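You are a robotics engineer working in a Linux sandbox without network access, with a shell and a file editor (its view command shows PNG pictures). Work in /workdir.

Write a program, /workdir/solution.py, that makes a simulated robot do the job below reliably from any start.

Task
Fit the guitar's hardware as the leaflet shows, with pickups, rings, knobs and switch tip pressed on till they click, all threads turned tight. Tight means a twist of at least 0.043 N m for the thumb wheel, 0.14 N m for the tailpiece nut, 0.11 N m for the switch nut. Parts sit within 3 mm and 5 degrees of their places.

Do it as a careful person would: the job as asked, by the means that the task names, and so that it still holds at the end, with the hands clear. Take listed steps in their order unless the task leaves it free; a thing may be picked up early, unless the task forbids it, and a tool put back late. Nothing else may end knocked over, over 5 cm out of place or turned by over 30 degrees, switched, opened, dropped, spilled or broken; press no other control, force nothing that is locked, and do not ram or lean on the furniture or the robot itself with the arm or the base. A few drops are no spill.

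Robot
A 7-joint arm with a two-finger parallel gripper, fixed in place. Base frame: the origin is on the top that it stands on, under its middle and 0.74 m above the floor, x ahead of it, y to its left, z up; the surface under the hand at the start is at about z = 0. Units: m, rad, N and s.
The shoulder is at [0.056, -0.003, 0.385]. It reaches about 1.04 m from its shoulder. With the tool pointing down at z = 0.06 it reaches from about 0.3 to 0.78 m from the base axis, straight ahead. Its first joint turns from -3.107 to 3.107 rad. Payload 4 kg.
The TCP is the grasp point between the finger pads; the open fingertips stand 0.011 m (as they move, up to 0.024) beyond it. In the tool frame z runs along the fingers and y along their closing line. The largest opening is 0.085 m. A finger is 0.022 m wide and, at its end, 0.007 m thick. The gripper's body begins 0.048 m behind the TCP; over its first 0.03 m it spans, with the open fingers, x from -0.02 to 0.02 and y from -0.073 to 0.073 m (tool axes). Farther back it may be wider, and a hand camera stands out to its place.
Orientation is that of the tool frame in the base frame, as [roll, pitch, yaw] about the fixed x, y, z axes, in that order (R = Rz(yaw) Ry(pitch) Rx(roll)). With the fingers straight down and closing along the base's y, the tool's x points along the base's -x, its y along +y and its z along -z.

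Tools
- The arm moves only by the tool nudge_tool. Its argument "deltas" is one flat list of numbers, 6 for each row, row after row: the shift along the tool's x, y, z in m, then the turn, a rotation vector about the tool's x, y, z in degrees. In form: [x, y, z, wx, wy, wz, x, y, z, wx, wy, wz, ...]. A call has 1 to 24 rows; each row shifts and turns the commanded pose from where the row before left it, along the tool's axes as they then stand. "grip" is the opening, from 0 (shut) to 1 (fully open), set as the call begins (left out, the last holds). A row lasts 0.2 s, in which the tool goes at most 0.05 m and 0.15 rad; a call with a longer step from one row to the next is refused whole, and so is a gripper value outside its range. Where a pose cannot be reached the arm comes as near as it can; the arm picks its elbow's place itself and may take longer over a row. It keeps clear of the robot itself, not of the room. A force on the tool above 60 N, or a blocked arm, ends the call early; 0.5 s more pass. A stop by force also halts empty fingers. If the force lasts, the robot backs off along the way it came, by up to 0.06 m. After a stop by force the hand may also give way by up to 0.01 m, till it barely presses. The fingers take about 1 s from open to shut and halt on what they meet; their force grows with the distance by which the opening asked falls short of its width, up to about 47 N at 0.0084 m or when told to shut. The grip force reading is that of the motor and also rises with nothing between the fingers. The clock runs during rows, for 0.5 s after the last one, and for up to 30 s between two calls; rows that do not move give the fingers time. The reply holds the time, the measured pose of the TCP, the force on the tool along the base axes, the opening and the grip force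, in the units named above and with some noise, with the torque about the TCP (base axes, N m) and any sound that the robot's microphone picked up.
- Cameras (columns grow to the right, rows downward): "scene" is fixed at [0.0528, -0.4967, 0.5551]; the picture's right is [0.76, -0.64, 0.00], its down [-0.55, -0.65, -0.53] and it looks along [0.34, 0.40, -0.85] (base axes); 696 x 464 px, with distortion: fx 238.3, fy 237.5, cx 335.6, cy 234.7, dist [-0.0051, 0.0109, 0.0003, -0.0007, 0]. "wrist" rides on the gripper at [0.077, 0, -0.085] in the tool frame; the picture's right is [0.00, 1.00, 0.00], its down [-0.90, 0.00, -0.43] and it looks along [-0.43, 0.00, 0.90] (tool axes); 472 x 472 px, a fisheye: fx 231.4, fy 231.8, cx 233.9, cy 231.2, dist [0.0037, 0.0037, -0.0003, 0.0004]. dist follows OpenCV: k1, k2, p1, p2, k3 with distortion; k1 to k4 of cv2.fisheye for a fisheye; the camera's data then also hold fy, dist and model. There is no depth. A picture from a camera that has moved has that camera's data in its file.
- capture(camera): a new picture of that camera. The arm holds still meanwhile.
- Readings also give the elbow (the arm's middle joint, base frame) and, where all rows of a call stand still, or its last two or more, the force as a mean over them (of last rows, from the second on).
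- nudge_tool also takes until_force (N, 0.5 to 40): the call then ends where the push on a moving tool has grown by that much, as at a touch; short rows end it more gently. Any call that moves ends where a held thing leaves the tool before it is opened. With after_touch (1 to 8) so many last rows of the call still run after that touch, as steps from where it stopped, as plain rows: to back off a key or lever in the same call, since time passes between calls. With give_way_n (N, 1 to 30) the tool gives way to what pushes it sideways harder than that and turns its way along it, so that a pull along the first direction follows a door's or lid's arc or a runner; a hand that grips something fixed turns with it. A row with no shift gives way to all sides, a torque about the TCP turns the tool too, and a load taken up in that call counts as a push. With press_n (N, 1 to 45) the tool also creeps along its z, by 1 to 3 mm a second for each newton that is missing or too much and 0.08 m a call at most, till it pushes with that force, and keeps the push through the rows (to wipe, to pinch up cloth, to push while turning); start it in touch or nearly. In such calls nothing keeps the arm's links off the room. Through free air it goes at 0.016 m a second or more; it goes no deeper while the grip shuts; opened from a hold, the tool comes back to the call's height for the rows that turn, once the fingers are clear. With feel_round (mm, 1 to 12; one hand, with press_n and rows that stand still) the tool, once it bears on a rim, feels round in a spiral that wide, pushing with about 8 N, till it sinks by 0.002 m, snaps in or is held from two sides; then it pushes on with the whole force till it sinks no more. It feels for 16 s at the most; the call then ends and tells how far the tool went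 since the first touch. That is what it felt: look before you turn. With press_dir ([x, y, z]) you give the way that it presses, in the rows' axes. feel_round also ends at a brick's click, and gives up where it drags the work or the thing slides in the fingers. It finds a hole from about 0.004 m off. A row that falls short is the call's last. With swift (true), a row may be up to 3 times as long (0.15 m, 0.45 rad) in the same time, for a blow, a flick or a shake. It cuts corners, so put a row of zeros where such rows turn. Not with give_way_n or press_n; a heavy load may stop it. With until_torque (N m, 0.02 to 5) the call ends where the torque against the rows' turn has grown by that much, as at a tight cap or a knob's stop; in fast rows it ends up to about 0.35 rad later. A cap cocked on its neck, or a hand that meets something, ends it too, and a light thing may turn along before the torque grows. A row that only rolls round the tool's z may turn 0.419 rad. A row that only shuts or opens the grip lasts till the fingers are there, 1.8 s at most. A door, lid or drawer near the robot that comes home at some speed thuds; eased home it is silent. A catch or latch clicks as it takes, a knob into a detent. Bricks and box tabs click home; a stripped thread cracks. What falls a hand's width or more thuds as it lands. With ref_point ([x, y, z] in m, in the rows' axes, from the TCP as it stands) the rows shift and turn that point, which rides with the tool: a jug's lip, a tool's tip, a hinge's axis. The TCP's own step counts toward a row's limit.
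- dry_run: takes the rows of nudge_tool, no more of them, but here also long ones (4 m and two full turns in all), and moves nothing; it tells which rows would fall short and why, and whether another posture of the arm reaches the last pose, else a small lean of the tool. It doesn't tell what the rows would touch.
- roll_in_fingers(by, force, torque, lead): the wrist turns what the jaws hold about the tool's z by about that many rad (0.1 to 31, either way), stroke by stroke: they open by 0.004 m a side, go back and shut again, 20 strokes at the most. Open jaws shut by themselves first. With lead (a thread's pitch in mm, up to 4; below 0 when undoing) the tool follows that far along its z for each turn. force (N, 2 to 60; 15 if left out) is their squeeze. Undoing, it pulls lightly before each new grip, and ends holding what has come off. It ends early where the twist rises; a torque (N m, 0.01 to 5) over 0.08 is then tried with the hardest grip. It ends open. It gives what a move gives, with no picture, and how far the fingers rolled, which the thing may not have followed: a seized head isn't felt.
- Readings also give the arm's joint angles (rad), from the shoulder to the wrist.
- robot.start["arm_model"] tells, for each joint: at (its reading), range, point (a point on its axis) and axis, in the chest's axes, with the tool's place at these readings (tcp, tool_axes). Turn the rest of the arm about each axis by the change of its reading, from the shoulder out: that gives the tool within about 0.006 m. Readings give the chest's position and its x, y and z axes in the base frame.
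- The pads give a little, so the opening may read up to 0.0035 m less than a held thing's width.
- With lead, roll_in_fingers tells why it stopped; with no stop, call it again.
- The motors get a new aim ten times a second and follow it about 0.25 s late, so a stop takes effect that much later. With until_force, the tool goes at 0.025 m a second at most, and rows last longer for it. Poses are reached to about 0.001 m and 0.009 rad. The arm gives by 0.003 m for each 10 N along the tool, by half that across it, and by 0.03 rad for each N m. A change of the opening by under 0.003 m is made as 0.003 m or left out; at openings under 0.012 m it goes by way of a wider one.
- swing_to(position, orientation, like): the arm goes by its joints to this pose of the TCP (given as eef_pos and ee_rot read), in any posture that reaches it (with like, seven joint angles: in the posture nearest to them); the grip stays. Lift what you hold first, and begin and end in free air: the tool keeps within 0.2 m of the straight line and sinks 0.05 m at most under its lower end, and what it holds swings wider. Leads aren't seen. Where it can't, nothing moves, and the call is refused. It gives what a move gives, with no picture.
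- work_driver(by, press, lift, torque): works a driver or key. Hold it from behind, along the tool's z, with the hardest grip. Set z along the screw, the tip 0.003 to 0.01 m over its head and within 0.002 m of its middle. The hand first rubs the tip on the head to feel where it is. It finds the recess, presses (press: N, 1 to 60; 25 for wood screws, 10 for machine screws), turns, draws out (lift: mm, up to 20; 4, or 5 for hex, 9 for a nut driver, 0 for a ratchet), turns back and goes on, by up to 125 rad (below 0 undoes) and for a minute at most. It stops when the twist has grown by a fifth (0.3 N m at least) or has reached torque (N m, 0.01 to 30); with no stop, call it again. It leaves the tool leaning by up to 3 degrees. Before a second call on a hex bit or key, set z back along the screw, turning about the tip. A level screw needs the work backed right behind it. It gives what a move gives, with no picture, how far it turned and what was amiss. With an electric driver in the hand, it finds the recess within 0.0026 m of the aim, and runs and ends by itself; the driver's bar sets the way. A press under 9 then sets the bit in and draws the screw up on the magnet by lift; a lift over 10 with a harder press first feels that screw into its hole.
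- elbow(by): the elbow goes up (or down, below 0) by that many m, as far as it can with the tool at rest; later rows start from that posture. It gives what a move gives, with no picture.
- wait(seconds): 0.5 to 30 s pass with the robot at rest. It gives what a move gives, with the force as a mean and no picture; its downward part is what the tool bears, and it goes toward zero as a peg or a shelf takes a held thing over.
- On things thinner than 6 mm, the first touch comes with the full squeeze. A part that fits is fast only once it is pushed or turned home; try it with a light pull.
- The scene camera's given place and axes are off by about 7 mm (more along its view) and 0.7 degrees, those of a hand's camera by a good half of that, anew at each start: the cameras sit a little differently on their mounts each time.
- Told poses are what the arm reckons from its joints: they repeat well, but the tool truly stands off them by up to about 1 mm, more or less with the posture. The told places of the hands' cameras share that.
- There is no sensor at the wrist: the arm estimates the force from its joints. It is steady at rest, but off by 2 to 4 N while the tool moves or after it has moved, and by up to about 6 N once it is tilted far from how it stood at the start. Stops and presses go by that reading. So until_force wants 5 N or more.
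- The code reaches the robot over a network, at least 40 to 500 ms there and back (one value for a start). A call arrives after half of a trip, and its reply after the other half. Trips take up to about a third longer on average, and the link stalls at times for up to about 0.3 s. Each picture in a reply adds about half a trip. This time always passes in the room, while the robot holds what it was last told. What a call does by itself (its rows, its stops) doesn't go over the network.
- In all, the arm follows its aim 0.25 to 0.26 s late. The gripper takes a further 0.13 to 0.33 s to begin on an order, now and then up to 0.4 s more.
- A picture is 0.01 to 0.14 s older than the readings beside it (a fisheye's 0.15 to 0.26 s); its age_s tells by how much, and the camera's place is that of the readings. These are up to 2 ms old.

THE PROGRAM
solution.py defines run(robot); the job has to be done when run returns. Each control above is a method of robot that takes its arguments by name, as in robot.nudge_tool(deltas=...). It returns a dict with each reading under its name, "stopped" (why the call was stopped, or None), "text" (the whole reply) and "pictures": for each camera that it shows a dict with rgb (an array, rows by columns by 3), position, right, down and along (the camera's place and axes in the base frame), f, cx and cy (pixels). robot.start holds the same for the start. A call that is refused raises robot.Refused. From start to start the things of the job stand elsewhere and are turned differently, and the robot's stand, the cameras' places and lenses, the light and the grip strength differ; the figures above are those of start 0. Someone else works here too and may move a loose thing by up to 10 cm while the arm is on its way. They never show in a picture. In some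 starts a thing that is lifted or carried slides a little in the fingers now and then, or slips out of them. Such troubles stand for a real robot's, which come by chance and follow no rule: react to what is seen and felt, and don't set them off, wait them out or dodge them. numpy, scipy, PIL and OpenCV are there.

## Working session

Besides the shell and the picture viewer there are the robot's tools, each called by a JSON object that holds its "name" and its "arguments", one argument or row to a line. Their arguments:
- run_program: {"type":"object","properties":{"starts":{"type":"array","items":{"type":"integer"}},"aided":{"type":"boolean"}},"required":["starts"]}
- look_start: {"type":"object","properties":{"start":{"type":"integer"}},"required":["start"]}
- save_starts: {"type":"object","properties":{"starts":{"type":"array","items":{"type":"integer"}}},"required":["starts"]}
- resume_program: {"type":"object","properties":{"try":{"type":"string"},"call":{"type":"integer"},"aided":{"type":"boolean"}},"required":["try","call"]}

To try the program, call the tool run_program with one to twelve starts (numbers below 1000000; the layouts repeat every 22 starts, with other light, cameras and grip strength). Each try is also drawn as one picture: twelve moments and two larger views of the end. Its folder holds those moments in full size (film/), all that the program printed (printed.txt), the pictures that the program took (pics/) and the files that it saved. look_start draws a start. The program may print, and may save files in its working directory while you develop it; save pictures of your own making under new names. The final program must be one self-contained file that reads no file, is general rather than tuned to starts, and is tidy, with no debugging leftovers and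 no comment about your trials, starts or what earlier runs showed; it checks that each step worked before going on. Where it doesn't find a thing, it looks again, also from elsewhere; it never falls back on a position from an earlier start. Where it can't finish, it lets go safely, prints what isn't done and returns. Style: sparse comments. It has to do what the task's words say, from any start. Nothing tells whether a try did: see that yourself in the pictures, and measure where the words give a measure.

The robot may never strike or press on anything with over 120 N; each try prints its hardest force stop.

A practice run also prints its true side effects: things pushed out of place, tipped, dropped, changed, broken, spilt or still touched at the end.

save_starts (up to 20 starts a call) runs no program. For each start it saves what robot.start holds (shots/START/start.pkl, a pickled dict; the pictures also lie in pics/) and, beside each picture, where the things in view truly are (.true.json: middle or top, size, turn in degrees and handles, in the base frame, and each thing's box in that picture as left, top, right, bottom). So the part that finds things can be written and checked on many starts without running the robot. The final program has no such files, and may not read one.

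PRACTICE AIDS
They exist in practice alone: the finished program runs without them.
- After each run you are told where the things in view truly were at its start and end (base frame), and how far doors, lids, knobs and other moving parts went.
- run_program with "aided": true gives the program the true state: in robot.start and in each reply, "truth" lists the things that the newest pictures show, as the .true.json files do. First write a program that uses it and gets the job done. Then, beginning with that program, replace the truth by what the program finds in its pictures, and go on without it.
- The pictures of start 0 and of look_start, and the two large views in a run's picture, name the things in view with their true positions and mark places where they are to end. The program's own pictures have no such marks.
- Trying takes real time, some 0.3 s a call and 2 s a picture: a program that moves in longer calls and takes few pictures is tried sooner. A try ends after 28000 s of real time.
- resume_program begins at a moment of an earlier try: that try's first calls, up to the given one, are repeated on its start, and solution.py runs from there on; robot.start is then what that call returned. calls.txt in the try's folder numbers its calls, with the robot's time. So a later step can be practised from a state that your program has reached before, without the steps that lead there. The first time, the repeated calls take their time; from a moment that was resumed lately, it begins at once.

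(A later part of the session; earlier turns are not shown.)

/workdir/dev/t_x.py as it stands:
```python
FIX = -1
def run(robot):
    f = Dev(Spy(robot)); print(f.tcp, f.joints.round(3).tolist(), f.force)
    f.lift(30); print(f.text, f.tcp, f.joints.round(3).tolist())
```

```bash
cd /workdir && cat src/j_fitter.py
```

```text
LEANS = both_ways(0.04, 0.1, 0.18, 0.27, 0.36, 0.45)
STEEP_LEANS = [0.55, -0.55, 0.65, -0.65, 0.75, -0.75, -0.87, -1.0]
Take = namedtuple("Take", "pose grasp opening lift shift")


class Carrier(Scout):
    """Takes parts, sets them down, and turns the guitar where its neck covers them."""

    held = grasp = None

    def read(self, reply, keep_aim=False):
        super().read(reply, keep_aim)
        self.check_hold()

    def check_hold(self):
        if self.held and not (self.squeeze > 5 and -4.5 < self.opening - self.grasp.width < 2.5):
            self.astray = replace(self.held, centre=self.tcp + self.axes @ self.grasp.offset,
                                  axes=self.axes @ self.grasp.turn, tumbled=True)
            self.held = self.load = None
            raise Trouble(f"the {self.astray.kind.name} left the fingers")

    def takes(self, part, odd=False):
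        """Ways to take a part with their costs, one for each way that it can sit in the fingers."""
        kind, solids = part.kind, self.room.solids(part)
        heights = sorted({kind.hold, max(kind.hold, 1.5)}) if part.upright else [1.5]
        for extra, ways, point, width, gripped in handles(part, odd):
            lift, shift = way_out(gripped, solids)
            if shift is None:
                continue
            for lean in LEANS + (STEEP_LEANS if odd or not part.upright else []):
                for height, spare in product(heights, (11, 6)):
                    opening = min(85, 2 * part.extent(ways[0]) + spare)
                    poses = [grip_pose(point, pointing(bearing(way) - PI / 2, lean), width, part.bottom + height)
                             for way in ways]
                    cost, pose = self.easiest(poses, opening, solids)
                    if pose is not None:
                        cost += extra + (spare < 11) + np.linalg.norm(shift) / 12
                        yield cost, Take(pose, Grasp.of(gripped, *pose, width), opening, lift, shift)
                        break

    def seating(self, job, grasp):
        """The cost of bringing a part in this grasp to its place, and the tool's pose there or None."""
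        kind = job.kind
        yaws = np.arange(24) * PI / 12 if kind.round else (PI / 2, -PI / 2)
        poses = [grasp.pose(seated(job, self.room.guitar, kind.engaged, yaw)) for yaw in yaws]
        poses = [pose for pose in poses if abs(pose[1][2, 1]) < 0.05 and pose[1][2, 2] < -0.6]
        return self.easiest(poses, grasp.width + 6, self.room.solids())

    def direct_take(self, part, job):
        """The best way to take the part that also suits its place, or None."""
        best = math.inf, None
        if part.upright or (part.kind.round and abs(part.axes[2, 2]) < 0.1):
            for cost, take in self.takes(part):
                if cost < best[0]:
                    best = min(best, (cost + self.seating(job, take.grasp)[0], take), key=first)
        return best[1]

    def any_take(self, part):
        """The best way to take the part so as to set it down again, or None."""
        return min(((cost + set_downs(part.kind, take.grasp)[0][0], take) for cost, take in self.takes(part, True)),
                   key=first, default=(0, None))[1]

    def pick(self, part, take):
        tcp, axes = take.pose
        over = tcp + (2 * part.extent(UP) + 5) * UP
        self.grip(take.opening)
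        self.travel(over, axes)
        self.settle(over, axes)
        self.room.loose.remove(part)
        self.astray = part
        if not self.lower(tcp[2] + 2, 3) and self.tcp[2] > tcp[2] + 3:
            self.shunned.append(take.pose)
            raise Trouble(f"the fingers did not pass the {part.kind.name}")
        self.settle(tcp, axes)
        self.grip(take.grasp.width - part.kind.squeeze)
        if self.squeeze < 5 or not -4.5 < self.opening - take.grasp.width < 2.5:
            self.shunned.append(take.pose)
            raise Trouble(f"the fingers missed the {part.kind.name}")
        self.held, self.grasp, self.astray = part, take.grasp, None
        self.load = np.c_[Part(part.kind, *take.grasp[:2]).corners(), np.full(27, 2)]
        self.move(self.aim[0] + take.lift * UP, step=6)
        if take.shift.any() and not self.move(self.aim[0] + take.shift, step=4, until_force=10):
            raise Trouble(f"something is in the {part.kind.name}'s way")

    def release(self, spare=6):
        self.held = self.load = None
        self.grip(self.grasp.width + spare)
        self.lift(35)

    def free_spots(self, solids):
        """Places on the bare table with room round them, the handiest first."""
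        (left, right), (front, back) = AREA
        spots = vec(*(self.room.place(x, y) for x, y in
                      product(range(left + 50, right - 50, 20), range(front + 50, back - 50, 20))))
        room = gaps(spots, solids).min(1) - max(self.held.kind.size) / 2
        radius = np.linalg.norm((spots - self.chain.shoulder)[:, :2], axis=1)
        cost = np.abs(radius - 450) + 0.5 * np.linalg.norm(spots - self.tcp, axis=1) - 4 * np.minimum(room, 60)
        return spots[np.argsort(cost)][room[np.argsort(cost)] > 22]

    def put_down(self, job=None):
        """Sets the held part on the table as upright as it can, if possible where it suits the job."""
        kind, solids, home = self.held.kind, self.room.solids(), self.room.turned(0)
        spots, options = self.free_spots(np.vstack([solids, home.neck()]))[:60:10], []
        for (_, lean), height in product(set_downs(kind, self.grasp), (0, 4)):
            for spot, turn in product(spots, both_ways(0.5, 1, 1.5, 2, 2.5)):
                part = Part(kind, spot, pointing(self.inward(spot) + turn, lean) @ self.grasp.turn)
                part.centre = spot + (part.extent(UP) + height) * UP
                cost, pose = self.easiest([self.grasp.pose(part)], self.grasp.width + 10, solids, 6)
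                if pose is not None:
                    options.append((cost, pose, replace(part.settled(0), tumbled=self.held.tumbled)))
            if options:
                break
        else:
            raise Trouble(f"there is no room to set the {kind.name} down")
        options.sort(key=first)
        _, (tcp, axes), part = next((option for option in options if job and self.direct_take(option[2], job)), options[0])
        self.travel(tcp + 25 * UP, axes)
        self.lower(tcp[2] - 0.5)
        self.room.loose.append(part)
        self.release(10)

    def push_neck(self, turn):
        """Eases the neck aside with a finger on either side of it."""
        guitar, neck = self.room.guitar, self.room.neck()
        pivot, goal = guitar.place(0, PIVOT), self.room.turned(guitar.pose[2] + turn - self.room.frame[2])
        solids = np.array([solid for solid in self.room.solids() if tuple(solid) not in neck[:-1]])

        def turned(tcp, axes):
            return pivot + spin(turn) @ (tcp - pivot), spin(turn) @ axes

        poses = [grip_pose(guitar.place(0, y, 48), pointing(guitar.pose[2] + side, lean), 56, 36)
                 for y, side, lean in product((-300, -250, -350, -200), (PI / 2, -PI / 2), both_ways(0.1))]
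        _, pose = self.easiest([pose for pose in poses if self.easiest([turned(*pose)], 66, solids)[1]], 66, solids)
        if pose is None:
            raise Trouble("the neck is out of reach")
        self.grip(66)
        self.travel(pose[0] + 35 * UP, pose[1])
        if self.lower(pose[0][2], 4):
            self.grip(42)
            self.move(*turned(*pose), step=3, rest=2, slack=30)
            self.aim = self.tcp, self.axes
            self.grip(66)
            guitar.pose = goal.guitar.pose
        self.lift(50)
        self.register()

    def turn_guitar(self, turn):
        """Turns the guitar by this much from how it lay at first."""
        for _ in range(4):
            lack = wrap(self.room.frame[2] + turn - self.room.guitar.pose[2])
            if abs(lack) < 0.015:
                return
            self.push_neck(lack + math.copysign(0.012, lack))

    def free_turns(self, way):
        """The turns to one side that the things round the guitar leave room for."""
        return list(takewhile(lambda turn: not self.room.turned(turn).is_crowded(), way * np.arange(0.03, 0.28, 0.03)))

    def uncover(self, part):
        """Turns the guitar just so far that the fingers can get at the part. Returns whether it did."""
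        room, best = self.room, (math.inf, None)
        for turn in [0.0] + self.free_turns(1) + self.free_turns(-1):
            self.room = room.turned(turn)
            cost = min((cost for cost, _ in self.takes(part, True)), default=math.inf)
            best = min(best, (cost + 8 * abs(turn), turn), key=first)
        self.room = room
        if best[1] is None or abs(room.frame[2] + best[1] - room.guitar.pose[2]) < 0.02:
            return False
        self.turn_guitar(best[1])
        return True

    def candidates(self, kind, passed):
        """Yields the parts of a kind that were not passed over, and looks farther afield when there is none."""
        for shift, way in ((None, 0), (80, 0), (0, 1), (80, -1), (40, 0)):
            if shift is not None:
                passed.clear()
                self.turn_guitar(max(self.free_turns(way)[:6], key=abs, default=0) if way else 0)
                self.survey(shift, kind)
            for _ in range(10):
                if self.astray:
                    self.search()
                parts = [part for part in self.room.loose if part.kind is kind and part not in passed]
                if not parts:
                    break
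                yield min(parts, key=lambda part: (part.tumbled and part.bottom < 30, apart(part.centre, self.tcp)))

    def fetch(self, job):
        passed = []
        for part in self.candidates(job.kind, passed):
            if self.any_take(part) is None:
                self.uncover(part)
            part = self.inspect(part)
            if part is None:
                continue
            take = self.direct_take(part, job)
            if take:
                return self.pick(part, take)
            take = self.any_take(part)
            if take:
                self.pick(part, take)
                self.put_down(job)
                self.turn_guitar(0)
            elif not self.uncover(part):
                passed.append(part)
        raise Impasse(f"no {job.kind.name} could be taken")


class Fitter(Carrier):
    """Fits the parts in the leaflet's order."""

    placed = None  # the part that is thought to lie on the job's place

    def put_on(self, job):
        kind = job.kind
        _, pose = self.seating(job, self.grasp)
        if pose is None:
            raise Trouble(f"the {kind.name}'s place is out of reach")
        (tcp, axes), solids = pose, self.room.solids()
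        zero = tcp[2] - kind.engaged
        goal = next((height for height in np.arange(kind.rest, kind.engaged, 0.5) if
                     clearance(solids, at_height(tcp, zero + height), axes, self.grasp.width + 6) > 1), kind.engaged)
        self.travel(at_height(tcp, zero + 42), axes)
        self.placed, self.clicked = self.held if kind.home < kind.rest else None, False
        over = zero + (30 if kind is PLATE else kind.catch + 3)
        if self.lower(over, 4):
            self.settle(at_height(tcp, over), axes)
        for reach in (3, 6, None):
            self.lower(zero + goal - (1.5 if goal == kind.rest else 0))
            if self.tcp[2] < zero + goal + 1.3 or reach is None:
                break
            self.push(8, feel_round=reach)
        if self.tcp[2] > zero + kind.engaged + (3 if kind.thread else 1.3):
            raise Trouble(f"the {kind.name} did not go on")
        self.placed = self.held
        self.release()

    def touch(self, job, height):
        """Feels for the job's part from over this height. Returns that of its underside, or None."""
        kind = job.kind
        top = self.room.guitar.place(job.x, job.y, TOP + kind.home + kind.size[2])
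        yaws = np.arange(24) * PI / 12 if kind.round else (PI / 2, -PI / 2) if kind is RING else (0, PI, PI / 2, -PI / 2)
        poses = [(top - axes @ vec(PAD * np.sign(lean), 0, overhang(kind.straddle)), axes)
                 for lean in LEANS for axes in (pointing(self.room.guitar.pose[2] + yaw, lean) for yaw in yaws)]
        _, pose = self.easiest(poses, kind.straddle, self.room.solids(), 0.5)
        if pose is None:
            raise Trouble(f"the {kind.name}'s place is out of reach")
        (tcp, axes), zero = pose, pose[0][2] - kind.home
        self.grip(kind.straddle)
        self.travel(at_height(tcp, zero + max(height + 12, 32 - kind.size[2])), axes)
        if self.lower(zero + height + 4, 4):
            self.settle(at_height(tcp, zero + height + 4), axes)
            self.lower(tcp[2] - 4.5)
        return self.tcp[2] - zero if self.tcp[2] > tcp[2] - 2.7 else None

    def press(self):
        """Presses on from a touch until the part clicks."""
        for force in (15, 25, 35, 45):
            if not self.clicked:
                self.push(force)
        for _ in range(3):
            if not self.clicked and self.force[2] < 53:
                self.send([[*(-self.axes[2] / 1000), 0, 0, 0], self.STILL])

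    def reach_nut(self, job, yaws, leans):
        """Sets the open fingers round a nut at the first yaw, leaning so that they can pass all of them."""
        nut, solids = seated(job, self.room.guitar, job.kind.home), self.room.solids()
        width = job.kind.size[0]
        for lean in leans:
            poses = [grip_pose(nut.centre, pointing(self.inward(nut.centre) + yaw, lean), width,
                               nut.bottom + job.kind.hold) for yaw in yaws]
            if all(self.easiest([pose], width + 9, solids)[1] for pose in poses):
                tcp, axes = poses[0]
                self.grip(width + 9)
                self.travel(tcp + 30 * UP, axes)
                if not self.lower(tcp[2] + 2, 4):
                    raise Trouble(f"the fingers did not pass the {job.kind.name}")
                return self.settle(tcp, axes)
        raise Trouble(f"the {job.kind.name} is out of reach")

    def run_down(self, job, angle):
        """Turns a nut in strokes round its own axis, which also a leaning hand can do."""
        width, stroke, rows = job.kind.size[0], 2.1, 15
        self.reach_nut(job, (stroke / 2, 0, -stroke / 2), (0, 0.18, 0.27, 0.36))
        centre = seated(job, self.room.guitar, job.kind.home).centre
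        point = (self.axes.T @ (centre - self.tcp) / 1000).tolist()
        turn = np.degrees(-self.axes[2] * stroke / rows)
        start = self.tcp, self.axes
        for _ in range(math.ceil(angle / stroke)):
            self.send([self.STILL] + [[0, 0, 0, *turn]] * rows, grip=(width - 9) / 85, ref_point=point)
            if self.stopped or not -4.5 < self.opening - width < 2.5:
                raise Trouble(f"the {job.kind.name} could not be turned")
            self.send([self.STILL] + [[0, 0, 0, *-turn]] * rows, grip=(width + 9) / 85, ref_point=point)
            if not self.is_at(*start, 2.5):
                raise Trouble("the hand lost its place")
        self.lift(30)

    def screw(self, job, height):
        """Turns a nut until it sinks no more. Returns its height."""
        kind = job.kind
        for _ in range(6):
            self.lift(10)
            before = height
            self.run_down(job, max(6, kind.thread * (height - kind.home) / (kind.rest - kind.home)))
            height = self.touch(job, before)
            if height is None or before - height < 0.35:
                break
        return height

    def tighten(self, job):
        """Turns a nut that is down until the wrist feels the twist that makes it tight."""
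        for yaw in (0, 0.5, -0.4, 0.9, 0.25, -0.8):
            self.lift(10)
            self.reach_nut(job, (yaw, yaw - 0.5), (0, 0.04, 0.1, 0.18, 0.27, 0.36))
            self.call("roll_in_fingers", by=0.5, torque=job.kind.twist, lead=0.8)
            tight = "twist" in self.text
            self.grip(job.kind.size[0] + 9)
            if tight:
                return
        raise Trouble(f"the {job.kind.name} is not tight")

    def fasten(self, job):
        """Makes a part that was put on fast, and checks that it is home."""
        kind = job.kind
        height = self.touch(job, kind.catch)
        if height is not None and kind.rest + 1.5 < height < kind.catch + 3 and not kind.thread:
            self.push(12)
            self.lift(10)
            height = self.touch(job, height)
        if height is None or height > kind.rest + 3:
            self.astray, self.placed = replace(seated(job, self.room.guitar, kind.rest), tumbled=True), None
            raise Trouble(f"the {kind.name} is not on its place")
        if kind.thread:
            height = self.screw(job, height)
        elif kind.clicks:
            self.press()
            self.lift(20)
            height = self.touch(job, height)
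        if height is None or abs(height - kind.home) > 1.8 or (kind.clicks and not self.clicked):
            self.doubt_side(job)
            raise Trouble(f"the {kind.name} is not home")
        if kind.thread:
            self.tighten(job)
        self.lift(30)

    def doubt_side(self, job):
        """A part that fell, and that looks the same from both sides, may be on upside down."""
        if job.kind.two_faced and self.placed.tumbled:
            part = seated(job, self.room.guitar, job.kind.rest)
            self.room.loose.append(replace(part, axes=part.axes @ FLIP, tumbled=True))
            self.placed = None

    def fit(self, job):
        self.check_guitar(job)
        if self.placed is None:
            self.fetch(job)
            self.put_on(job)
            self.check_guitar(job)
        self.fasten(job)
        self.placed = self.astray = None
        self.room.fitted.append(job)
        self.room.guitar.cavities = [y for y in self.room.guitar.cavities if (0, y) != job[1:]]

    def free_hand(self):
        if not self.held:
            self.grip(self.opening + 8)
        self.lift(40)
        if self.held:
            self.placed = None
            self.put_down()

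    def insist(self, step, *arguments):
        """Does a step, and after a trouble frees the hand and does it again."""
        for attempt in range(10):
            try:
                if attempt:
                    self.free_hand()
                return step(*arguments)
            except Impasse:
                raise
            except Trouble as trouble:
                print(f"Trying again: {trouble}")
        raise Impasse("a step failed every time")

    def work(self):
        self.insist(self.calibrate)
        self.insist(self.survey)
        for job in JOBS:
            self.insist(self.fit, job)
            self.insist(self.turn_guitar, 0)

    def withdraw(self):
        self.free_hand()
        if self.room.guitar:
            self.turn_guitar(0)
        self.travel(at_height(self.chain.shoulder + 270 * heading(-0.7), 340), pointing(PI - 0.7))
        self.grip(85)


def run(robot):
    fitter = Fitter(robot)
    for step in (fitter.work, lambda: fitter.insist(fitter.withdraw)):
        try:
            step()
        except Trouble as trouble:
            print(f"Stopped: {trouble}")
    missing = [job.kind.name for job in JOBS if job not in fitter.room.fitted]
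    print(f"Not done: {', '.join(missing)}" if missing else "All the hardware is fitted.")
```

```bash
cd /workdir && cat src/h_pilot.py src/i_scout.py src/f_room.py; cat dev/t_x.py dev/t_opt.py dev/t_log.py
```

```text
CARRY = 125.0


def both_ways(*values):
    return [0.0] + [sign * value for value in values for sign in (1, -1)]


class Pilot(Arm):
    """Chooses poses and ways that keep the hand clear of the room."""

    def __init__(self, robot):
        super().__init__(robot)
        self.room, self.load, self.shunned = Room(self.chain.shoulder), None, []

    def inward(self, point):
        return bearing(self.chain.shoulder - point)

    def effort(self, tcp, axes):
        """How awkward a pose is, with the way up from it."""
        _, _, _, roll, lean = self.chain.polar(tcp, axes)
        near, far = sorted(self.chain.span(at_height(tcp, z), axes) for z in (tcp[2], max(tcp[2], CARRY)))
        if near < 252 or far > 705 or abs(roll) > 2.85:
            return math.inf
        failures = sum(apart(tcp, place) < 15 and angle_between(axes, turn) < 0.2 for place, turn in self.shunned)
        return 5 * abs(lean) + 0.15 * roll ** 2 + max(0, 262 - near, far - 690) / 20 + 1.5 * failures

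    def easiest(self, poses, opening, solids, least=1.5):
        """The cost of the easiest pose that is in reach and clear, and that pose or None."""
        best = math.inf, None
        for effort, pose in sorted(((self.effort(*pose), pose) for pose in poses), key=first):
            if effort >= best[0]:
                break
            room = clearance(solids, *pose, opening)
            cost = effort + (max(0, 10 - room) / 5) ** 2
            if room >= least and cost < best[0] and all(
                    self.chain.posture(at_height(pose[0], z), pose[1]) is not None
                    for z in {pose[0][2], max(pose[0][2], CARRY)}):
                best = cost, pose
        return best

    def route(self, tcp, axes):
        """Poses with their postures that lead from over the hand to over a goal."""
        solids = self.room.solids()
        for height, split in product((CARRY, 160, 230, 310), (1, 3)):
            start, end = (self.chain.polar(at_height(place, max(place[2], height)), turn)
                           for place, turn in (self.aim, (tcp, axes)))
            legs = split * (1 + int(np.abs(end - start)[[1, 3]].max() / 1.7))
            poses = [self.chain.from_polar(*state) for state in np.linspace(start, end, legs + 1)]
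            postures = [self.chain.posture(*pose) for pose in poses]
            if poses[0][0][2] < self.aim[0][2] + 10 or postures[0] is None:
                postures[0] = self.joints
            if any(posture is None for posture in postures):
                continue
            way = [joints for a, b in zip(postures, postures[1:]) for joints in np.linspace(a, b, 4 + 20 // split)]
            if all(clearance(solids, *self.chain.forward(joints)[:2], self.opening, self.load) > 5
                   for joints in way[1:]):
                return poses, postures
        raise Refusal("there is no clear way")

    def travel(self, tcp, axes):
        """Goes up, across and gently down. A pose that it does not get to is shunned from then on."""
        self.shunned.append((tcp, axes))
        poses, postures = self.route(tcp, axes)
        if poses[0][0][2] > self.aim[0][2] + 2:
            self.move(poses[0][0], step=20)
        for pose, posture in zip(poses[1:], postures[1:]):
            self.swing(*pose, posture)
        if tcp[2] < self.aim[0][2] - 1 and not self.move(tcp, step=10, until_force=12):
            raise Trouble("something is in the hand's way")
        self.shunned.pop()

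    def look_from(self, eye, target, yaws=None):
        """A view of the target with the camera at the eye, or None if there is none to be had."""
        poses = []
        for yaw, lean in product(yaws or self.inward(eye) + vec(*both_ways(0.5, 1, 1.5, 2, 2.5)),
                                 both_ways(0.12, 0.25, 0.4, 0.55)):
            axes = pointing(yaw, lean)
            x, y, z = axes.T @ (target - eye)
            if -0.25 < math.atan2(-x, z) < 0.33 and abs(y) < 0.9 * z:
                poses.append((eye - axes @ CAMERA, axes))
        _, pose = self.easiest([pose for pose in poses if pose[0][2] > 58], self.opening, self.room.solids(), 9)
        if pose is None:
            return None
        try:
            self.travel(*pose)
        except Refusal:
            return None
        return self.look()

    def look_round(self, target, count, distances, slopes):
        """Views of the target from several sides."""
        solids, views = self.room.screens(), []
        eyes = [(i + j, target + distance * (math.sin(slope) * heading(side) + math.cos(slope) * UP))
                for (i, distance), (j, slope) in product(enumerate(distances), enumerate(slopes))
                for side in self.inward(target) + PI / 2 + np.arange(12) * PI / 6]
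        eyes = [(rank + 100 * hidden(solids, eye, target[None])[0], eye) for rank, eye in eyes]

        def cost(option):
            return option[0] + sum(4 * max(0, math.cos(bearing(option[1] - target) - bearing(view.place - target)) + 0.5)
                                   for view in views)

        while eyes and len(views) < count:
            eyes.sort(key=cost)
            views += filter(None, [self.look_from(eyes.pop(0)[1], target)])
        return views
# The part of the table round the guitar that is searched, in the table's frame.
AREA = (-400, 300), (-600, 560)


class Scout(Pilot):
    """Finds the guitar and the parts."""

    astray = None  # a part that is not where it was thought to be

    def find_guitar(self):
        views = []
        for azimuths in ((-0.7, 0, 0.7), (1.2, 0.35, -0.35, -1.2)):
            for azimuth in azimuths:
                self.travel(at_height(self.chain.shoulder + 250 * heading(azimuth), 380), pointing(azimuth + PI))
                views.append(self.look())
            gains = white_balance(views)
            self.gains = self.gains * gains
            for view in views:
                view.rgb *= gains
            pose = spot_guitar(views)
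            if pose is not None:
                return pose, views
        raise Trouble("the guitar was not found")

    def calibrate(self):
        """Finds the guitar, and from its cavities how the camera sits on the hand."""
        pose, views = self.find_guitar()
        room = self.room
        guitar = room.guitar = Guitar(pose)
        room.frame = pose
        room.walls = [prism(room.place(0, AREA[1][0] - 530), pose[2], (3000, 1000), 2000)]
        room.stand_ups = [prism(room.place(172 + 500, 0), pose[2], (1000, 3000), 2000, run=STAND_UP[0] / STAND_UP[2])]
        close = []
        for turn, x, y in ((PI, 80, 48), (PI / 2, 40, 25), (0.5, -15, 60), (-PI / 2, 40, 95)):
            for z in (300, 205):
                close += filter(None, [self.look_from(guitar.place(x, y, z), guitar.place(x, y),
                                                      [pose[2] + turn + extra for extra in both_ways(0.3, 0.6)])])
        if len(close) < 4 or guitar.fit(close, self.mount, (16, 8, 4, 2)) < 0.5:
            raise Trouble("the guitar's cavities were not seen well")
        for view in views:
            view.remount(self.mount)
        guitar.trace_edge(close + views)
        room.frame = guitar.pose

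    def register(self):
        """Measures the guitar's pose anew."""
        guitar = self.room.guitar
        self.grip(85)
        for least in (0.65, 0.5):
            views = list(filter(None, (self.look_from(guitar.place(x, y, 290), guitar.place(x, y))
                                       for x, y in ((50, 10), (0, 110), (50, 210)))))
            if guitar.fit(views, reaches=(25, 12, 5, 2)) > least:
                return
            guitar.pose = self.find_guitar()[0]
        raise Trouble("the guitar's edges were not seen well")

    def check_guitar(self, job):
        """Makes sure that the job's place is where it is thought to be."""
        guitar = self.room.guitar
        pose, place = guitar.pose, guitar.place(job.x, job.y)
        self.grip(85)
        view = self.look_from(guitar.place(45, 90, 300), guitar.place(45, 90))
        if view and guitar.fit([view], reaches=(5, 2)) > 0.5 and apart(guitar.place(job.x, job.y), place) < 1.3:
            guitar.pose = pose
        else:
            self.register()

    def survey(self, shift=0.0, missing=None):
        """Looks over the whole area, and under the neck, and notes what lies there."""
        self.grip(85)
        room, place, rows = self.room, self.room.place, np.arange(-520 + shift, 520, 165)
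        shots = [((x - shift / 2, y, 310), (x, y, 0))
                 for x, way in ((125, -1), (-85, 1), (-280, -1)) for y in rows[::way]]
        shots += [((x, y + shift / 2, 170), (0, y, 0)) for x, y in ((-150, -400), (-150, -200), (130, -200), (130, -400))]
        views = list(filter(None, (self.look_from(place(*eye), place(*target)) for eye, target in shots)))
        if not views:
            raise Trouble("the table could not be looked over")
        stand_ups = find_stand_ups(views, room.frame)
        if len(stand_ups) == 2:
            room.stand_ups = stand_ups
        if room.rail is None:
            room.rail = next((rail for rail in best_first(find_parts(views, room, [RAIL], AREA)) if rail.score > 0.25), None)
        kinds = dict.fromkeys(BLACK_PICKUP if job.kind is SILVER_PICKUP else job.kind
                              for job in JOBS if job not in room.fitted)
        room.doubts = []
        self.note(replace(part, tumbled=part.kind is missing) for part in find_parts(views, room, kinds, AREA))
        if missing:
            self.note(replace(part, tumbled=True) for part in find_stray(views, room, missing, AREA, True))

    def search(self):
        """Looks round the place where a part went astray."""
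        self.grip(85)
        room, lost = self.room, self.astray
        target = at_height(lost.centre, room.supports(lost.centre)[-1] + 15)
        views = self.look_round(target, 4, (270, 330, 400), (0.3, 0.5, 0.15))
        box = [(middle - 140, middle + 140) for middle in unplaced(room.frame, target)[:2]]
        self.note(replace(part, tumbled=lost.tumbled or apart(part.centre, target) < 15)
                  for part in find_stray(views, room, lost.kind, box, lost.tumbled))
        self.astray = None

    def note(self, found):
        """Keeps the parts that are sure, and as many likely ones as are still wanted."""
        room = self.room
        wanted = [job.kind for job in JOBS if job not in room.fitted]
        found = [part for part in found if part.score > 0.17
                 and not any(part.kind is doubt.kind and clash(part, doubt) for doubt in room.doubts)]
        parts, room.loose = distinct(best_first(found + room.loose), room.fitted_parts()), []
        for part in parts:
            known = sum(other.kind is part.kind for other in room.loose)
            if known < wanted.count(part.kind) or (part.score > 0.4 and part.bottom < 30):
                room.loose.append(part)

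    def inspect(self, guess):
        """Measures a part from close by. Returns it, or None if it is not there."""
        self.grip(85)
        room = self.room
        views = self.look_round(guess.centre, 3 + guess.tumbled, (175, 215, 270), (0.33, 0.55, 0.8))
        part = measure(guess, views, room)
        room.loose.remove(guess)
        if part and part.kind is guess.kind:
            part.score = 1.0
            room.loose = distinct([part] + room.loose)
            return part
        room.doubts.append(guess)
        self.note(filter(None, [part]))
        self.astray = guess
        return None
CAMERA = vec(77, 0, -85)
STAND_UP = (193, 420, 265)  # the leaflet and the plan, each on its sloping stand


def block(x, y, z, step, margin):
    """Rows of (x, y, z, margin) on the faces of a box."""
    lines = [np.linspace(*ends, math.ceil(abs(ends[1] - ends[0]) / step) + 1) for ends in (x, y, z)]
    points = np.stack(np.meshgrid(*lines), -1).reshape(-1, 3)
    points = points[(points[..., None] == vec(x, y, z)).any((1, 2))]
    return np.c_[points, np.full(len(points), margin)]


@lru_cache(None)
def hand_shape(opening):
    """The gripper, its camera and the wrist as points with margins, in the tool's frame."""
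    y, tip = opening / 2, overhang(opening)
    half = np.vstack([block((-PAD, PAD), (y, y + 7), (tip - 10, tip), 3.7, 0),
                      block((-PAD, PAD), (y, y + 11.5), (tip - 22, tip - 16), 5.5, 0),
                      block((-PAD, PAD), (y, y + 15), (tip - 38, tip - 28), 7.5, 0.5),
                      block((-13, 13), (y + 3, y + 31), (tip - 58, tip - 46), 9, 2),
                      block((-18, 18), (y + 1, y + 12), (-60, tip - 40), 9, 2),
                      block((-18, 18), (12, max(60, y + 28)), (-87, -58), 12, 3),
                      block((-28, 28), (0, 40), (-140, -65), 14, 4),
                      block((42, 100), (0, 20), (-120, -72), 14, 4),
                      block((-62, -40), (0, 20), (-145, -95), 20, 5),
                      block((45, 80), (0, 42), (-195, -160), 20, 6)])
    wrist = [(0, 0, z, 49) for z in range(-345, -150, 30)]
    return np.vstack([half, half * [1, -1, 1, 1], wrist])


def gaps(points, solids):
    """The level distance from each point to each solid's side, below zero within it."""
    x, y, yaw, half_x, half_y, corner, _, _, run = solids.T
    dx, dy = points[:, :1] - x, points[:, 1:2] - y
    along, across = dx * np.cos(yaw) + dy * np.sin(yaw), dy * np.cos(yaw) - dx * np.sin(yaw)
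    along = np.maximum(along, run * points[:, 2:3] - along) - half_x + corner
    across = np.abs(across) - half_y + corner
    return (np.hypot(np.maximum(along, 0), np.maximum(across, 0))
            + np.minimum(np.maximum(along, across), 0) - corner)


def clearance(solids, tcp, axes, opening, load=None):
    """The least level gap, up to 15 mm, between the hand and whatever stands as high as it."""
    shape = hand_shape(round(opening))
    shape = shape if load is None else np.vstack([shape, load])
    points, margins = tcp + shape[:, :3] @ axes.T, shape[:, 3]
    points[:, 2] -= margins + 0.4
    if points[:, 2].min() < 0:
        return -1.0
    solids = solids[solids[:, 7] > points[:, 2].min()]
    solids = solids[gaps(at_height(tcp, 0)[None], solids)[0] < 140 + 350 * math.hypot(*axes[:2, 2])]
    level = points[:, 2:] < solids[:, 7]
    low = level.any(1)
    return np.where(level[low], gaps(points[low], solids) - margins[low, None], 15).min(initial=15)


def way_out(part, solids):
    """The lift and then the shift, or None, that bring a part out from under anything."""
    corners = part.corners()
    roofs = solids[(solids[:, 6] > part.centre[2]) & (gaps(corners, solids).min(0) < 3)]
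    lift = min(32, roofs[:, 6].min(initial=999) - corners[:, 2].max() - 5)
    solids = solids[solids[:, 7] > part.bottom + lift - 2]
    for distance in (0, 12, 24, 40):
        shifts = [distance * heading(side) for side in np.arange(12) * PI / 6]
        room, shift = max(((gaps(corners + shift, solids).min(), shift) for shift in shifts), key=first)
< truncated lines 298-392 >
...000000000000fd4e17abe4fbefbfe443c07fc835a03f00000000000000003f1f9b2f8afeefbfd8146a535a5593bf0000000000000000b6e5011705e9efbffd88f8595d29b3bf0000000000000000043d6832bdafefbf20f7935aaedfc1bf0000000000000000d4acdc5a5e42efbf8d9ac2cca961cbbf00000000000000009ebdb0ab08bfeebfb55593943abdd1bf00000000000000006da770a9ed4aeebf00020ef121a0d4bf0000000000000000914e5cd98203eebfa50fdeb46f32d6bf0000000000000000f55caca709fbedbfae7f82aa0e60d6bf00000000000000006b89d79abe37eebf2daad1f4840fd5bf0000000000000000f92437500dbceebf28cbaee9d9d1d1bf00000000000000000d86ceab1260efbfca423b93302bc9bf000000000000000047b0659a7ce1efbf399854672f13b6bf00000000000000008ff96921a4f7efbf581caa1f9b1fa73f00000000000000007bfc4ff26a77efbf231dfe54ab46c73f00000000000000005785b8de7d7beebf77910a77bb79d33f000000000000000044ceecabbefaecbf160867d6b124db3f0000000000000000082ff9da51a8eabf1b0b24a2d5b3e13f0000000000000000a56ade0c58e0e6bfc5065a462f60e63f00000000000000003375769b54d3e0bf80c9ce673238eb3f00000000000000009096608e7dbed3bf066f35ef6c70ee3f0000000000000000eacbb9a14c71bbbf004309aacbd0ef3f00000000000000005f34dded48a6ad3fe9c9e6a940f2ef3f0000000000000080a861aaccddbcc73f673ddaaee571ef3f0000000000000080b236d0a8650dd23ff6b9b81a5cb3ee3f00000000000000801fce03767ebdd63f71c8261e71e9ed3f00000000000000809474946275628c056672616d659468858c047261696c948c02333094512981947d94288c046b696e64948c02313294518c0663656e747265946808680b4b008594680d87945294284b014b038594681589431835ff36945a156540b13f0d6a805f73c000000000000010409474946268286808680b4b008594680d87945294284b014b034b038694681589434877b175c4ffffef3f92771e486cdd3e3f000000000000000089771e486cdd3ebf78b175c4ffffef3f000000000000000000000000000000000000000000000000000000000000f03f947494628c0573636f726594684668154308c43d1a896899e13f948694529475628c097374616e645f757073945d942828684668154308897c1b4134fb834094869452946846681543083071ec6190fd73c09486945294684668154308b95b81d8e92860bf948694529447405820000000000047406b80000000000047000000000000000047c0490000000000004d0901473fe74e3fc22c700f7494286846681543081e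3c8cb95aa682409486945294684668154308f031f693455961409486945294684668154308d7bad230466191bf948694529447405820000000000047406b80000000000047000000000000000047c0490000000000004d0901473fe74e3fc22c700f7494658c0577616c6c73945d94286846681543080000000000c0724094869452946846681543080000000000d492c094869452946846681543080000000000000000948694529447409770000000000047407f40000000000047000000000000000047c0490000000000004dd0074700000000000000007494618c056c6f6f7365945d94288c02333094512981947d9428689e8c0137945168a06808680b4b008594680d87945294284b014b0385946815894318eee4862c8601654087dec3ba17f374c000000000000032409474946268286808680b4b008594680d87945294284b014b034b03869468158943484d0271ebfbffef3fc457ac28e928603f0000000000000000c457ac28e92860bf4d0271ebfbffef3f000000000000000000000000000000000000000000000000000000000000f03f9474946268ad6846681543083f2f5dc96558ea3f948694529475628c02333094512981947d9428689e8c0136945168a06808680b4b008594680d87945294284b014b03859468158943185229c948d02c79402dc717dc3fe370c000000000000010409474946268286808680b4b008594680d87945294284b014b034b038694681589434898c02613adfaefbf07d83474b674a2bf000000000000000006d83474b674a23f96c02613adfaefbf000000000000000000000000000000000000000000000000000000000000f03f9474946268ad684668154308ba3763b766f7e93f948694529475628c02333094512981947d9428689e8c023131945168a06808680b4b008594680d87945294284b014b0385946815894318861bf898aa402240a4d59bad8a686dc000000000000020409474946268286808680b4b008594680d87945294284b014b034b03869468158943484d0271ebfbffef3fc457ac28e928603f0000000000000000c457ac28e92860bf4d0271ebfbffef3f000000000000000000000000000000000000000000000000000000000000f03f9474946268ad6846681543086b113b6cd046e93f948694529475628c02333094512981947d9428689e8c023130945168a06808680b4b008594680d87945294284b014b03859468158943187a9b879244bb7e40e1d968cea50475c000000000000020409474946268286808680b4b008594680d87945294284b014b034b03869468158943484d0271ebfbffef3fc457ac28e928603f0000000000000000c457ac28e92860bf4d0271ebfbffef3f000000000000000000000000000000000000000000000000000000000000f03f9474946268ad6846681543087ef65beb8edae73f948694529475628c02333094512981947d9428689e8c023130945168a06808680b4b008594680d87945294284b014b0385946815894318dc5757b895e95640d3a9ac7e29bf72c000000000000020409474946268286808680b4b008594680d87945294284b014b034b03869468158943484d0271ebfbffef3fc457ac28e928603f0000000000000000c457ac28e92860bf4d0271ebfbffef3f0000000000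00000000000000000000000000000000000000000000000000f03f9474946268ad68466815430878a85ecd8d18e63f948694529475628c02333094512981947d9428689e8c0135945168a06808680b4b008594680d87945294284b014b038594681589431824c8046a6dd9674081a2d9ded59774400000000000002a409474946268286808680b4b008594680d87945294284b014b034b03869468158943489b660c9589f7c7bf4f60ab7c1d6fefbf00000000000000005060ab7c1d6fef3f9c660c9589f7c7bf000000000000000000000000000000000000000000000000000000000000f03f9474946268ad6846681543084728badb5ecfe53f948694529475628c02333094512981947d9428689e8c023131945168a06808680b4b008594680d87945294284b014b0385946815894318b8988d266c8375407b49b27ca63b76c000000000000020409474946268286808680b4b008594680d87945294284b014b034b03869468158943484d0271ebfbffef3fc457ac28e928603f0000000000000000c457ac28e92860bf4d0271ebfbffef3f000000000000000000000000000000000000000000000000000000000000f03f9474946268ad684668154308316e26c60cb5e53f948694529475628c02333094512981947d9428689e8c0136945168a06808680b4b008594680d87945294284b014b0385946815894318fefa7f1e9601714019d253ea254f73c000000000000010409474946268286808680b4b008594680d87945294284b014b034b0386946815894348253669a765ceeebf2021d6a05451d1bf00000000000000002221d6a05451d13f233669a765ceeebf000000000000000000000000000000000000000000000000000000000000f03f9474946268ad684668154308cd795082c7f5e33f948694529475628c02333094512981947d9428689e8c0134945168a06808680b4b008594680d87945294284b014b03859468158943188191a609b4b171404db2b4f6c09a74400000000000002a409474946268286808680b4b008594680d87945294284b014b034b0386946815894348c314c4402571d33f4f5ce9a6dc7ceebf00000000000000004f5ce9a6dc7cee3fc614c4402571d33f000000000000000000000000000000000000000000000000000000000000f03f9474946268ad684668154308dc2817b2837be13f948694529475628c02333094512981947d9428689e8c0138945168a06808680b4b008594680d87945294284b014b03859468158943186028068504016540bf7570acfe1078c000000000000034409474946268286808680b4b008594680d87945294284b014b034b03869468158943484d0271ebfbffef3fc457ac28e928603f0000000000000000c457ac28e92860bf4d0271ebfbffef3f000000000000000000000000000000000000000000000000000000000000f03f9474946268ad6846681543089a3808c57923e13f948694529475628c02333094512981947d9428689e8c023131945168a06808680b4b008594680d87945294284b014b038594681589431807e11fd4196175408c2a82bcfa7683c000000000000020409474946268286808680b4b008594680d87945294284b014b034b03869468158943484d0271ebfbffef3fc457ac28e928603f000000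0000000000c457ac28e92860bf4d0271ebfbffef3f000000000000000000000000000000000000000000000000000000000000f03f9474946268ad684668154308186c10e3bb03de3f948694529475628c02333094512981947d9428689e8c0139945168a06808680b4b008594680d87945294284b014b0385946815894318244b73702ff023404f99f6918c2080c000000000000018409474946268286808680b4b008594680d87945294284b014b034b03869468158943489845e896072ad73f9645e896072ad73f250e82f17c7deb3f1a28676a4170e33f1b28676a4170e33f95c469072a61e0bfcd3b7f669ea0e6bfcd3b7f669ea0e63f075c143326a6913c9474946268ad6846681543089874265ad13fd73f94869452947562658c06646f75627473945d948c06666974746564945d94288c02313394518c02313494518c02313594518c02313694518c02313794518c0231389451658c0764726f707065649488684a5d9428284b0f4b2d4b0047405ae00000000000474065e000000000004700000000000000004b464b654700000000000000007494284b004b004b0047405cc0000000000047405cc0000000000047405cc0000000000047c0490000000000004b464700000000000000007494286846681543080000000000004e4094869452946846681543087ae9263108accc3f94869452944b0047404b80000000000047404b80000000000047404b80000000000047c0490000000000004dc2014700000000000000007494284ac6ffffff4bac4b0047404180000000000047404180000000000047404180000000000047c0490000000000004ddc0547000000000000000074946575628c046c6f6164944e8c0468656c64944e8c056772617370944e8c06706c61636564948c02313894518c016e944d0b03752e'
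import pickle, io, time, traceback
np.set_printoptions(suppress=True, linewidth=200, precision=1)
NAMES={'guitar bridge':BRIDGE,'guitar tailpiece':TAILPIECE,'switch plate':PLATE,'guitar pickup':SILVER_PICKUP,'pickup ring':RING,'thumb wheel':WHEEL,'tailpiece nut':CAP,'volume knob':GOLD_KNOB,'tone knob':BLACK_KNOB,'switch nut':SWITCH_NUT,'switch tip':TIP}
STD = ('time', 'eef_pos', 'ee_rot', 'contact_force', 'torque', 'opening', 'finger_force', 'joint angles', 'elbow', 'joints allow', 'chest', 'mean force')
CONST = list(LOOKS) + JOBS + [Part, Room, Guitar, Chain, Grasp]
STATE = None; FIX = 0; FIRST = 0; LAST = 99; ONLY = None
class Pk(pickle._Pickler):
    def persistent_id(s, o): return next((str(i) for i, c in enumerate(CONST) if c is o), None)
class Upk(pickle.Unpickler):
    def persistent_load(s, i): return CONST[int(i)]
class Spy:
    def __init__(s, robot): s.r = robot; s.start = robot.start; s.Refused = robot.Refused; s.n = 0; s.truth = []; s.trace = open('trace.txt', 'w'); s.pics = []; s.t = 0
    def __getattr__(s, k):
        def f(**kw):
            s.n += 1
            who = '>'.join({fr.name: 0 for fr in traceback.extract_stack()[:-1] if fr.name not in ('_run_module_as_main', '_run_code', 'call', 'send', 'run', '<module>', 'work', 'insist', 'wrapped', '<genexpr>', 'f', 'fit')})[-60:]
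            d = {a: b for a, b in kw.items() if a not in ('deltas', 'like', 'orientation', 'position', 'ref_point', 'press_dir')}
            try: rep = getattr(s.r, k)(**kw)
            except s.Refused as e:
                s.n -= 1; print(s.n, who, k, 'REFUSED', e, file=s.trace, flush=True); raise
            if k == 'capture':
                s.truth = rep.get('truth', []); print(s.n, 'capture', len(s.pics), file=s.trace); s.pics.append(s.n)
            else:
                s.t = rep['time']
                att = np.degrees(attitude(Rotation.from_euler('xyz', rep['ee_rot']).as_matrix()))
                print(s.n, '%.0f' % s.t, who, k[:5], len(kw.get('deltas', ())) // 6, d or '', np.array(rep['eef_pos']) * 1000, att, 'F', np.array(rep['contact_force']), 'w %.1f %.0fN' % (rep['opening'] * 1000, rep['finger_force']),
                      [l[:110] for l in rep['text'].split('\n') if not l.startswith(STD)] or '', file=s.trace, flush=True)
            return rep
        return f
class Done(Exception): pass
LOG = open('log.txt', 'w'); _print = print
def print(*a, **k):
    _print(*a, **k)
    if 'file' not in k: _print('>>>', *a, file=LOG, flush=True)
class Dev(Fitter):
    def __init__(s, robot):
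        if STATE:
            s.shunned = []; s.__dict__.update(Upk(io.BytesIO(bytes.fromhex(STATE))).load()); s.robot = robot; robot.n = s.n + FIX; s.read(robot.start)
        else: super().__init__(robot)
        s.shots = []
    def say(s, *a): print('[%d %.0fs]' % (s.robot.n, s.robot.t), *a, file=LOG, flush=True)
    def err(s, part):
        T = [t for t in s.robot.truth if t['name'] in NAMES and NAMES[t['name']].size == part.kind.size]
        t = min(T, key=lambda t: apart(np.array(t['centre']) * 1000, part.centre), default=None)
        if t is None or apart(np.array(t['centre']) * 1000, part.centre) > 120: return ''
        return 'err %s dyaw %.0f tilt %s' % (part.centre - np.array(t['centre']) * 1000, 0 if part.kind.round else np.degrees(wrap(bearing(part.axes[:, 0]) - np.radians(t['yaw']), PI)), t['tilt'])
    def desc(s, p): return '%s %.2f %s t%.0f%s' % (p.kind.name, p.score, unplaced(s.room.frame, p.centre).round(), np.degrees(p.tilt), '*' * int(p.tumbled))
    def look(s):
        v = super().look(); s.shots.append((s.robot.n, v.told, v.focal, v.centre, v.bend, v.opening, s.robot.truth))
        return v
    def dump(s, name):
        s.n = s.robot.n; f = io.BytesIO(); Pk(f).dump({k: v for k, v in s.__dict__.items() if k not in ('robot', 'shots')}); open(name, 'wb').write(f.getvalue())
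        pickle.dump(s.shots, open('shots.pkl', 'wb'))
    def calibrate(s):
        super().calibrate(); s.say('guitar', s.room.guitar.pose * [1, 1, 57.3], 'mount', s.mount, 'gains', s.gains * 10)
    def register(s):
        super().register(); s.say('register', (s.room.guitar.pose - s.room.frame) * [1, 1, 57.3])
    def push_neck(s, turn):
        s.say('turn by %.1f' % np.degrees(turn)); super().push_neck(turn)
    def noted(s, what, t, n):
        r = s.room
        s.say('noted', len(s.shots) - n, what, '%.0fs' % (time.process_time() - t), 'rail', bool(r.rail), len(r.stand_ups), len(r.loose), 'lack', [k.name for k in {j.kind for j in JOBS} if sum(p.kind is k for p in r.loose) < sum(j.kind is k and j not in r.fitted for j in JOBS)], 'weak', [s.desc(p) for p in r.loose if p.score < .33])
    def survey(s, *a):
        t, n = time.process_time(), len(s.shots); super().survey(*a); s.noted('survey', t, n)
    def search(s):
        t, n, p = time.process_time(), len(s.shots), s.astray; s.dump('search%04d.pkl' % s.robot.n); super().search(); s.noted('search ' + s.desc(p), t, n)
    def inspect(s, guess):
        p = super().inspect(guess); s.say('inspect', s.desc(guess), '->', p and s.desc(p), p and s.err(p)); return p
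    def pick(s, part, take):
        s.say('pick', np.degrees(attitude(take.pose[1])), 'w %.0f %.0f' % (take.grasp.width, take.opening), take.shift if take.shift.any() else ''); super().pick(part, take)
    def put_down(s, job=None):
        super().put_down(job); s.say('put down', s.desc(s.room.loose[-1]), np.degrees(attitude(s.axes)))
    def put_on(s, job):
        super().put_on(job); s.say('put on', np.degrees(attitude(s.axes)))
    def touch(s, job, height):
        h = super().touch(job, height); s.say('touch', h and round(h, 1), 'home', job.kind.home, np.degrees(attitude(s.axes)), 'clicked' if s.clicked else ''); return h
    def call(s, name, *a, **k):
        super().call(name, *a, **k)
        if name == 'roll_in_fingers': s.say('roll', 'twist' in s.text)
    def fit(s, job):
        i = JOBS.index(job)
        if i > LAST: raise Done
        if not os.path.exists('state%02d.pkl' % i): s.dump('state%02d.pkl' % i); s.say('JOB', i, job.kind.name)
        super().fit(job)
    def work(s):
        if not STATE:
            s.insist(s.calibrate); s.insist(s.survey)
        for i, job in enumerate(JOBS):
            if job not in s.room.fitted and (ONLY is None or i in ONLY):
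                s.insist(s.fit, job); s.insist(s.turn_guitar, 0)
import os, resource
def run(robot):
    f = Dev(Spy(robot))
    try:
        for step in (f.work, lambda: f.insist(f.withdraw)):
            try: step()
            except Trouble as e: print('Stopped:', e)
            except Done: pass
    except Exception: print(traceback.format_exc()[-1500:])
    f.dump('state99.pkl')
    print('Not done:', [j.kind.name for j in JOBS if j not in f.room.fitted], 'cpu %.0f' % time.process_time(), 'MB', resource.getrusage(0).ru_maxrss // 1000)
```

```bash
cd /workdir && cut -c1-200 dev/t_x.py; cut -c1-100 dev/t_opt.py; sed -n 60,153p src/f_room.py; sed -n 770,785p runs/026_start7/trace.txt | cut -c1-260
```

```text
FIX = -1
def run(robot):
    f = Dev(Spy(robot)); print(f.tcp, f.joints.round(3).tolist(), f.force)
    f.lift(30); print(f.text, f.tcp, f.joints.round(3).tolist())
LAST=99
ONLY=None
STATE='800495cb310000000000007d94288c05636861696e948c02333394512981947d94288c026174948c166e756d70792
    roofs = solids[(solids[:, 6] > part.centre[2]) & (gaps(corners, solids).min(0) < 3)]
    lift = min(32, roofs[:, 6].min(initial=999) - corners[:, 2].max() - 5)
    solids = solids[solids[:, 7] > part.bottom + lift - 2]
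    for distance in (0, 12, 24, 40):
        shifts = [distance * heading(side) for side in np.arange(12) * PI / 6]
        room, shift = max(((gaps(corners + shift, solids).min(), shift) for shift in shifts), key=first)
        if room > 3:
            return lift, shift
    return lift, None


def hidden(solids, eye, points):
    """Which points a solid hides from the eye."""
    blocked = np.zeros(len(points), bool)
    if len(points):
        middle = points.mean(0)
        way = middle + np.linspace(0, 1, 8)[:, None] * (eye - middle)
        solids = solids[gaps(way, solids).min(0) < np.linalg.norm(points - middle, axis=1).max() + 25]
    for z in np.geomspace(12, eye[2], 24):
        cut = solids[(solids[:, 6] <= z) & (z <= solids[:, 7])]
        if len(cut):
            share = (z - points[:, 2:]) / (eye[2] - points[:, 2:])
            blocked |= (share[:, 0] > 0) & (gaps(points + share * (eye - points), cut) < 0).any(1)
    return blocked


class Room:
    """What stands on the table, as far as it is known. The table's frame is where the guitar lay at first."""

    def __init__(self, shoulder):
        self.guitar, self.frame, self.rail, self.stand_ups, self.walls = None, None, None, [], []
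        self.loose, self.doubts, self.fitted = [], [], []
        self.mount = [prism((15, 45), 0, (215, 350), 101, bottom=70), cylinder((0, 0), 230, 70),
                      cylinder(shoulder, 110, 450), cylinder((-58, 172), 70, 1500)]

    def place(self, x, y, z=0.0):
        return placed(self.frame, vec(x, y, z))

    def on_guitar(self, x, y, size, top, corner=0.0, bottom=-50.0):
        return prism(self.guitar.place(x, y), self.guitar.pose[2], size, top, corner, bottom)

    def neck(self):
        shaft = [self.on_guitar(0, -85.5 - 109 * i, (55 - 2.7 * i, 109), 55.5, bottom=32) for i in range(4)]
        return shaft + [self.on_guitar(0, -533, (124, 140), 59, bottom=24)]

    def body(self):
        return [self.on_guitar(-2, 194, (298, 222), TOP, 85), self.on_guitar(0, 40, (226, 226), TOP, 25),
                self.on_guitar(78, -40, (100, 122), TOP, 25)]

    def screens(self):
        """The large solids, which may hide a part."""
        return np.array(self.mount + self.stand_ups + self.neck() + self.body())

    def fitted_parts(self):
        return [seated(job, self.guitar, job.kind.home) for job in self.fitted]

    def shelves(self):
        """The solids that a part may lie on."""
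        solids = [prism(self.place(0, 110), self.frame[2], (335, 455), 3)] + self.body() + self.neck()
        if self.rail is not None:
            solids += [self.rail.solid()]
            solids += [cylinder(self.rail.centre + y * self.rail.axes[:, 1], 13, 16) for y in (-75, -25, 25, 75)]
        return solids + [part.solid() for part in self.fitted_parts()]

    def supports(self, place):
        """The heights at which a part at this place may lie, from low to high."""
        solids = np.array(self.shelves())
        depths = -gaps(at_height(place, 0)[None], solids)[0]
        floor = solids[(depths > 12) & (solids[:, 6] < 0), 7].max(initial=0)
        return sorted({floor, *solids[(depths > -4) & (solids[:, 7] > floor), 7]})

    def solids(self, without=None):
        solids = self.mount + self.walls + self.stand_ups
        if self.guitar is not None:
            solids += self.shelves() + [part.solid() for part in self.loose if part is not without]
            solids += [cylinder(self.guitar.place(job.x, job.y), 6, TOP + job.kind.catch)
                       for job in JOBS if job.kind.round and job.kind is not PLATE]
        return np.array(solids)

    def turned(self, turn):
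        """The room as it would be with the guitar turned by this much from how it lay at first."""
        room = copy(self)
        room.guitar = copy(self.guitar)
        pivot, yaw = self.guitar.place(0, PIVOT), self.frame[2] + turn
        room.guitar.pose = vec(*(pivot - PIVOT * heading(yaw + PI / 2))[:2], yaw)
        return room

    def is_crowded(self):
        """Whether the guitar comes too near to another thing on the table."""
        others = np.array(self.mount + self.stand_ups + [
            part.solid() for part in self.loose + [self.rail] if part and part.bottom < 30])
        rim = [(x, y, 0) for x, y in OUTLINE] + list(product((-28, 28), range(-460, -80, 15), [29]))
        rim = placed(self.guitar.pose, vec(*rim, *product((-62, 0, 62), range(-600, -460, 15), [22])))
        return ((gaps(rim, others) < 5) & (rim[:, 2:] < others[:, 7])).any()
769 1753 put_on>lower>move nudge 9 {'until_force': 6} [307.4  70.8  80.5] [-180.1   10.3] F [-3.7 -0.5  3.3] w 14.0 33N 
770 1755 put_on>release>grip nudge 1 {'grip': 0.23529411764705882} [307.3  70.8  79.5] [-180.1   10.3] F [-3.7 -0.5  1.6] w 20.0 0N 
771 1757 put_on>release>lift nudge 5  [306.5  70.6 115.2] [-180.    10.2] F [-2.   0.2 -1.4] w 20.0 0N 
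772 1758 fasten>touch>grip nudge 1 {'grip': 0.0} [306.4  70.6 115.1] [-180.1   10.3] F [-2.   0.2 -1.4] w 0.0 36N 
773 1759 fasten>touch>travel>move nudge 1  [306.8  70.6 125. ] [-180.1   10.3] F [-1.4 -0.9 -1.4] w 0.0 36N 
774 1760 fasten>touch>travel>swing swing 0  [296.9  70.3 125.7] [-180.1   10.2] F [-0.4 -0.9  0.1] w 0.0 36N 
775 1761 fasten>touch>travel>move nudge 1  [296.5  70.4 114.7] [-180.1   10.4] F [-2.  -0.9  1.8] w 0.0 36N 
776 1762 fasten>touch>settle>move nudge 3  [296.4  70.3 106.5] [-180.1   10.3] F [-1.5 -1.1  1.5] w 0.0 36N 
777 1763 fasten>touch>settle>move nudge 3  [296.7  71.3 106.5] [-180.1   10.3] F [-1.9 -1.5  1.1] w 0.0 36N 
778 1766 fasten>touch>lower>move nudge 11 {'until_force': 6} [297.   71.7  90.1] [-180.1   10.3] F [-1.9 -0.9  1.4] w 0.0 36N ['stopped in row 11: the force on the tool changed by as much as was asked; the commanded pose now lies on the r']
779 1767 fasten>lift nudge 4  [353.9  75.8  88.4] [-180.4    5.1] F [-0.4 -0.5 -0.4] w 0.0 36N ['stops so far: 1, the hardest at 286 N', 'stopped in row 2: the force on the tool passed its limit at 286 N (the readings are from after the stop); the ']
780 1770 fetch>inspect>grip nudge 1 {'grip': 1.0} [352.6  76.3  87.1] [-180.2    4.7] F [-1.  -0.6  0.6] w 85.3 0N ['stops so far: 1, the hardest at 286 N']
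781 1771 fetch>inspect>look_round>look_from>travel>move nudge 2  [352.7  71.9 124.3] [-180.2    4.7] F [-2.  -0.1 -0.5] w 85.3 0N ['stops so far: 1, the hardest at 286 N']
782 1774 fetch>inspect>look_round>look_from>travel>swing swing 0  [311.5 223.1 125. ] [-103.4   -0.2] F [-0.9 -1.5 -0.6] w 85.3 0N ['stops so far: 1, the hardest at 286 N']
783 1775 fetch>inspect>look_round>look_from>travel>move nudge 2  [312.4 223.3  93.4] [-103.5   -0.2] F [-1.3 -0.3  1.3] w 85.3 0N ['stops so far: 1, the hardest at 286 N']
784 1776 fetch>inspect>look_round>look_from>look wait 0 {'seconds': 0.5} [312.4 223.2  93.8] [-103.5   -0.2] F [-1.2 -0.3  1.4] w 85.3 0N ['stops so far: 1, the hardest at 286 N']
```

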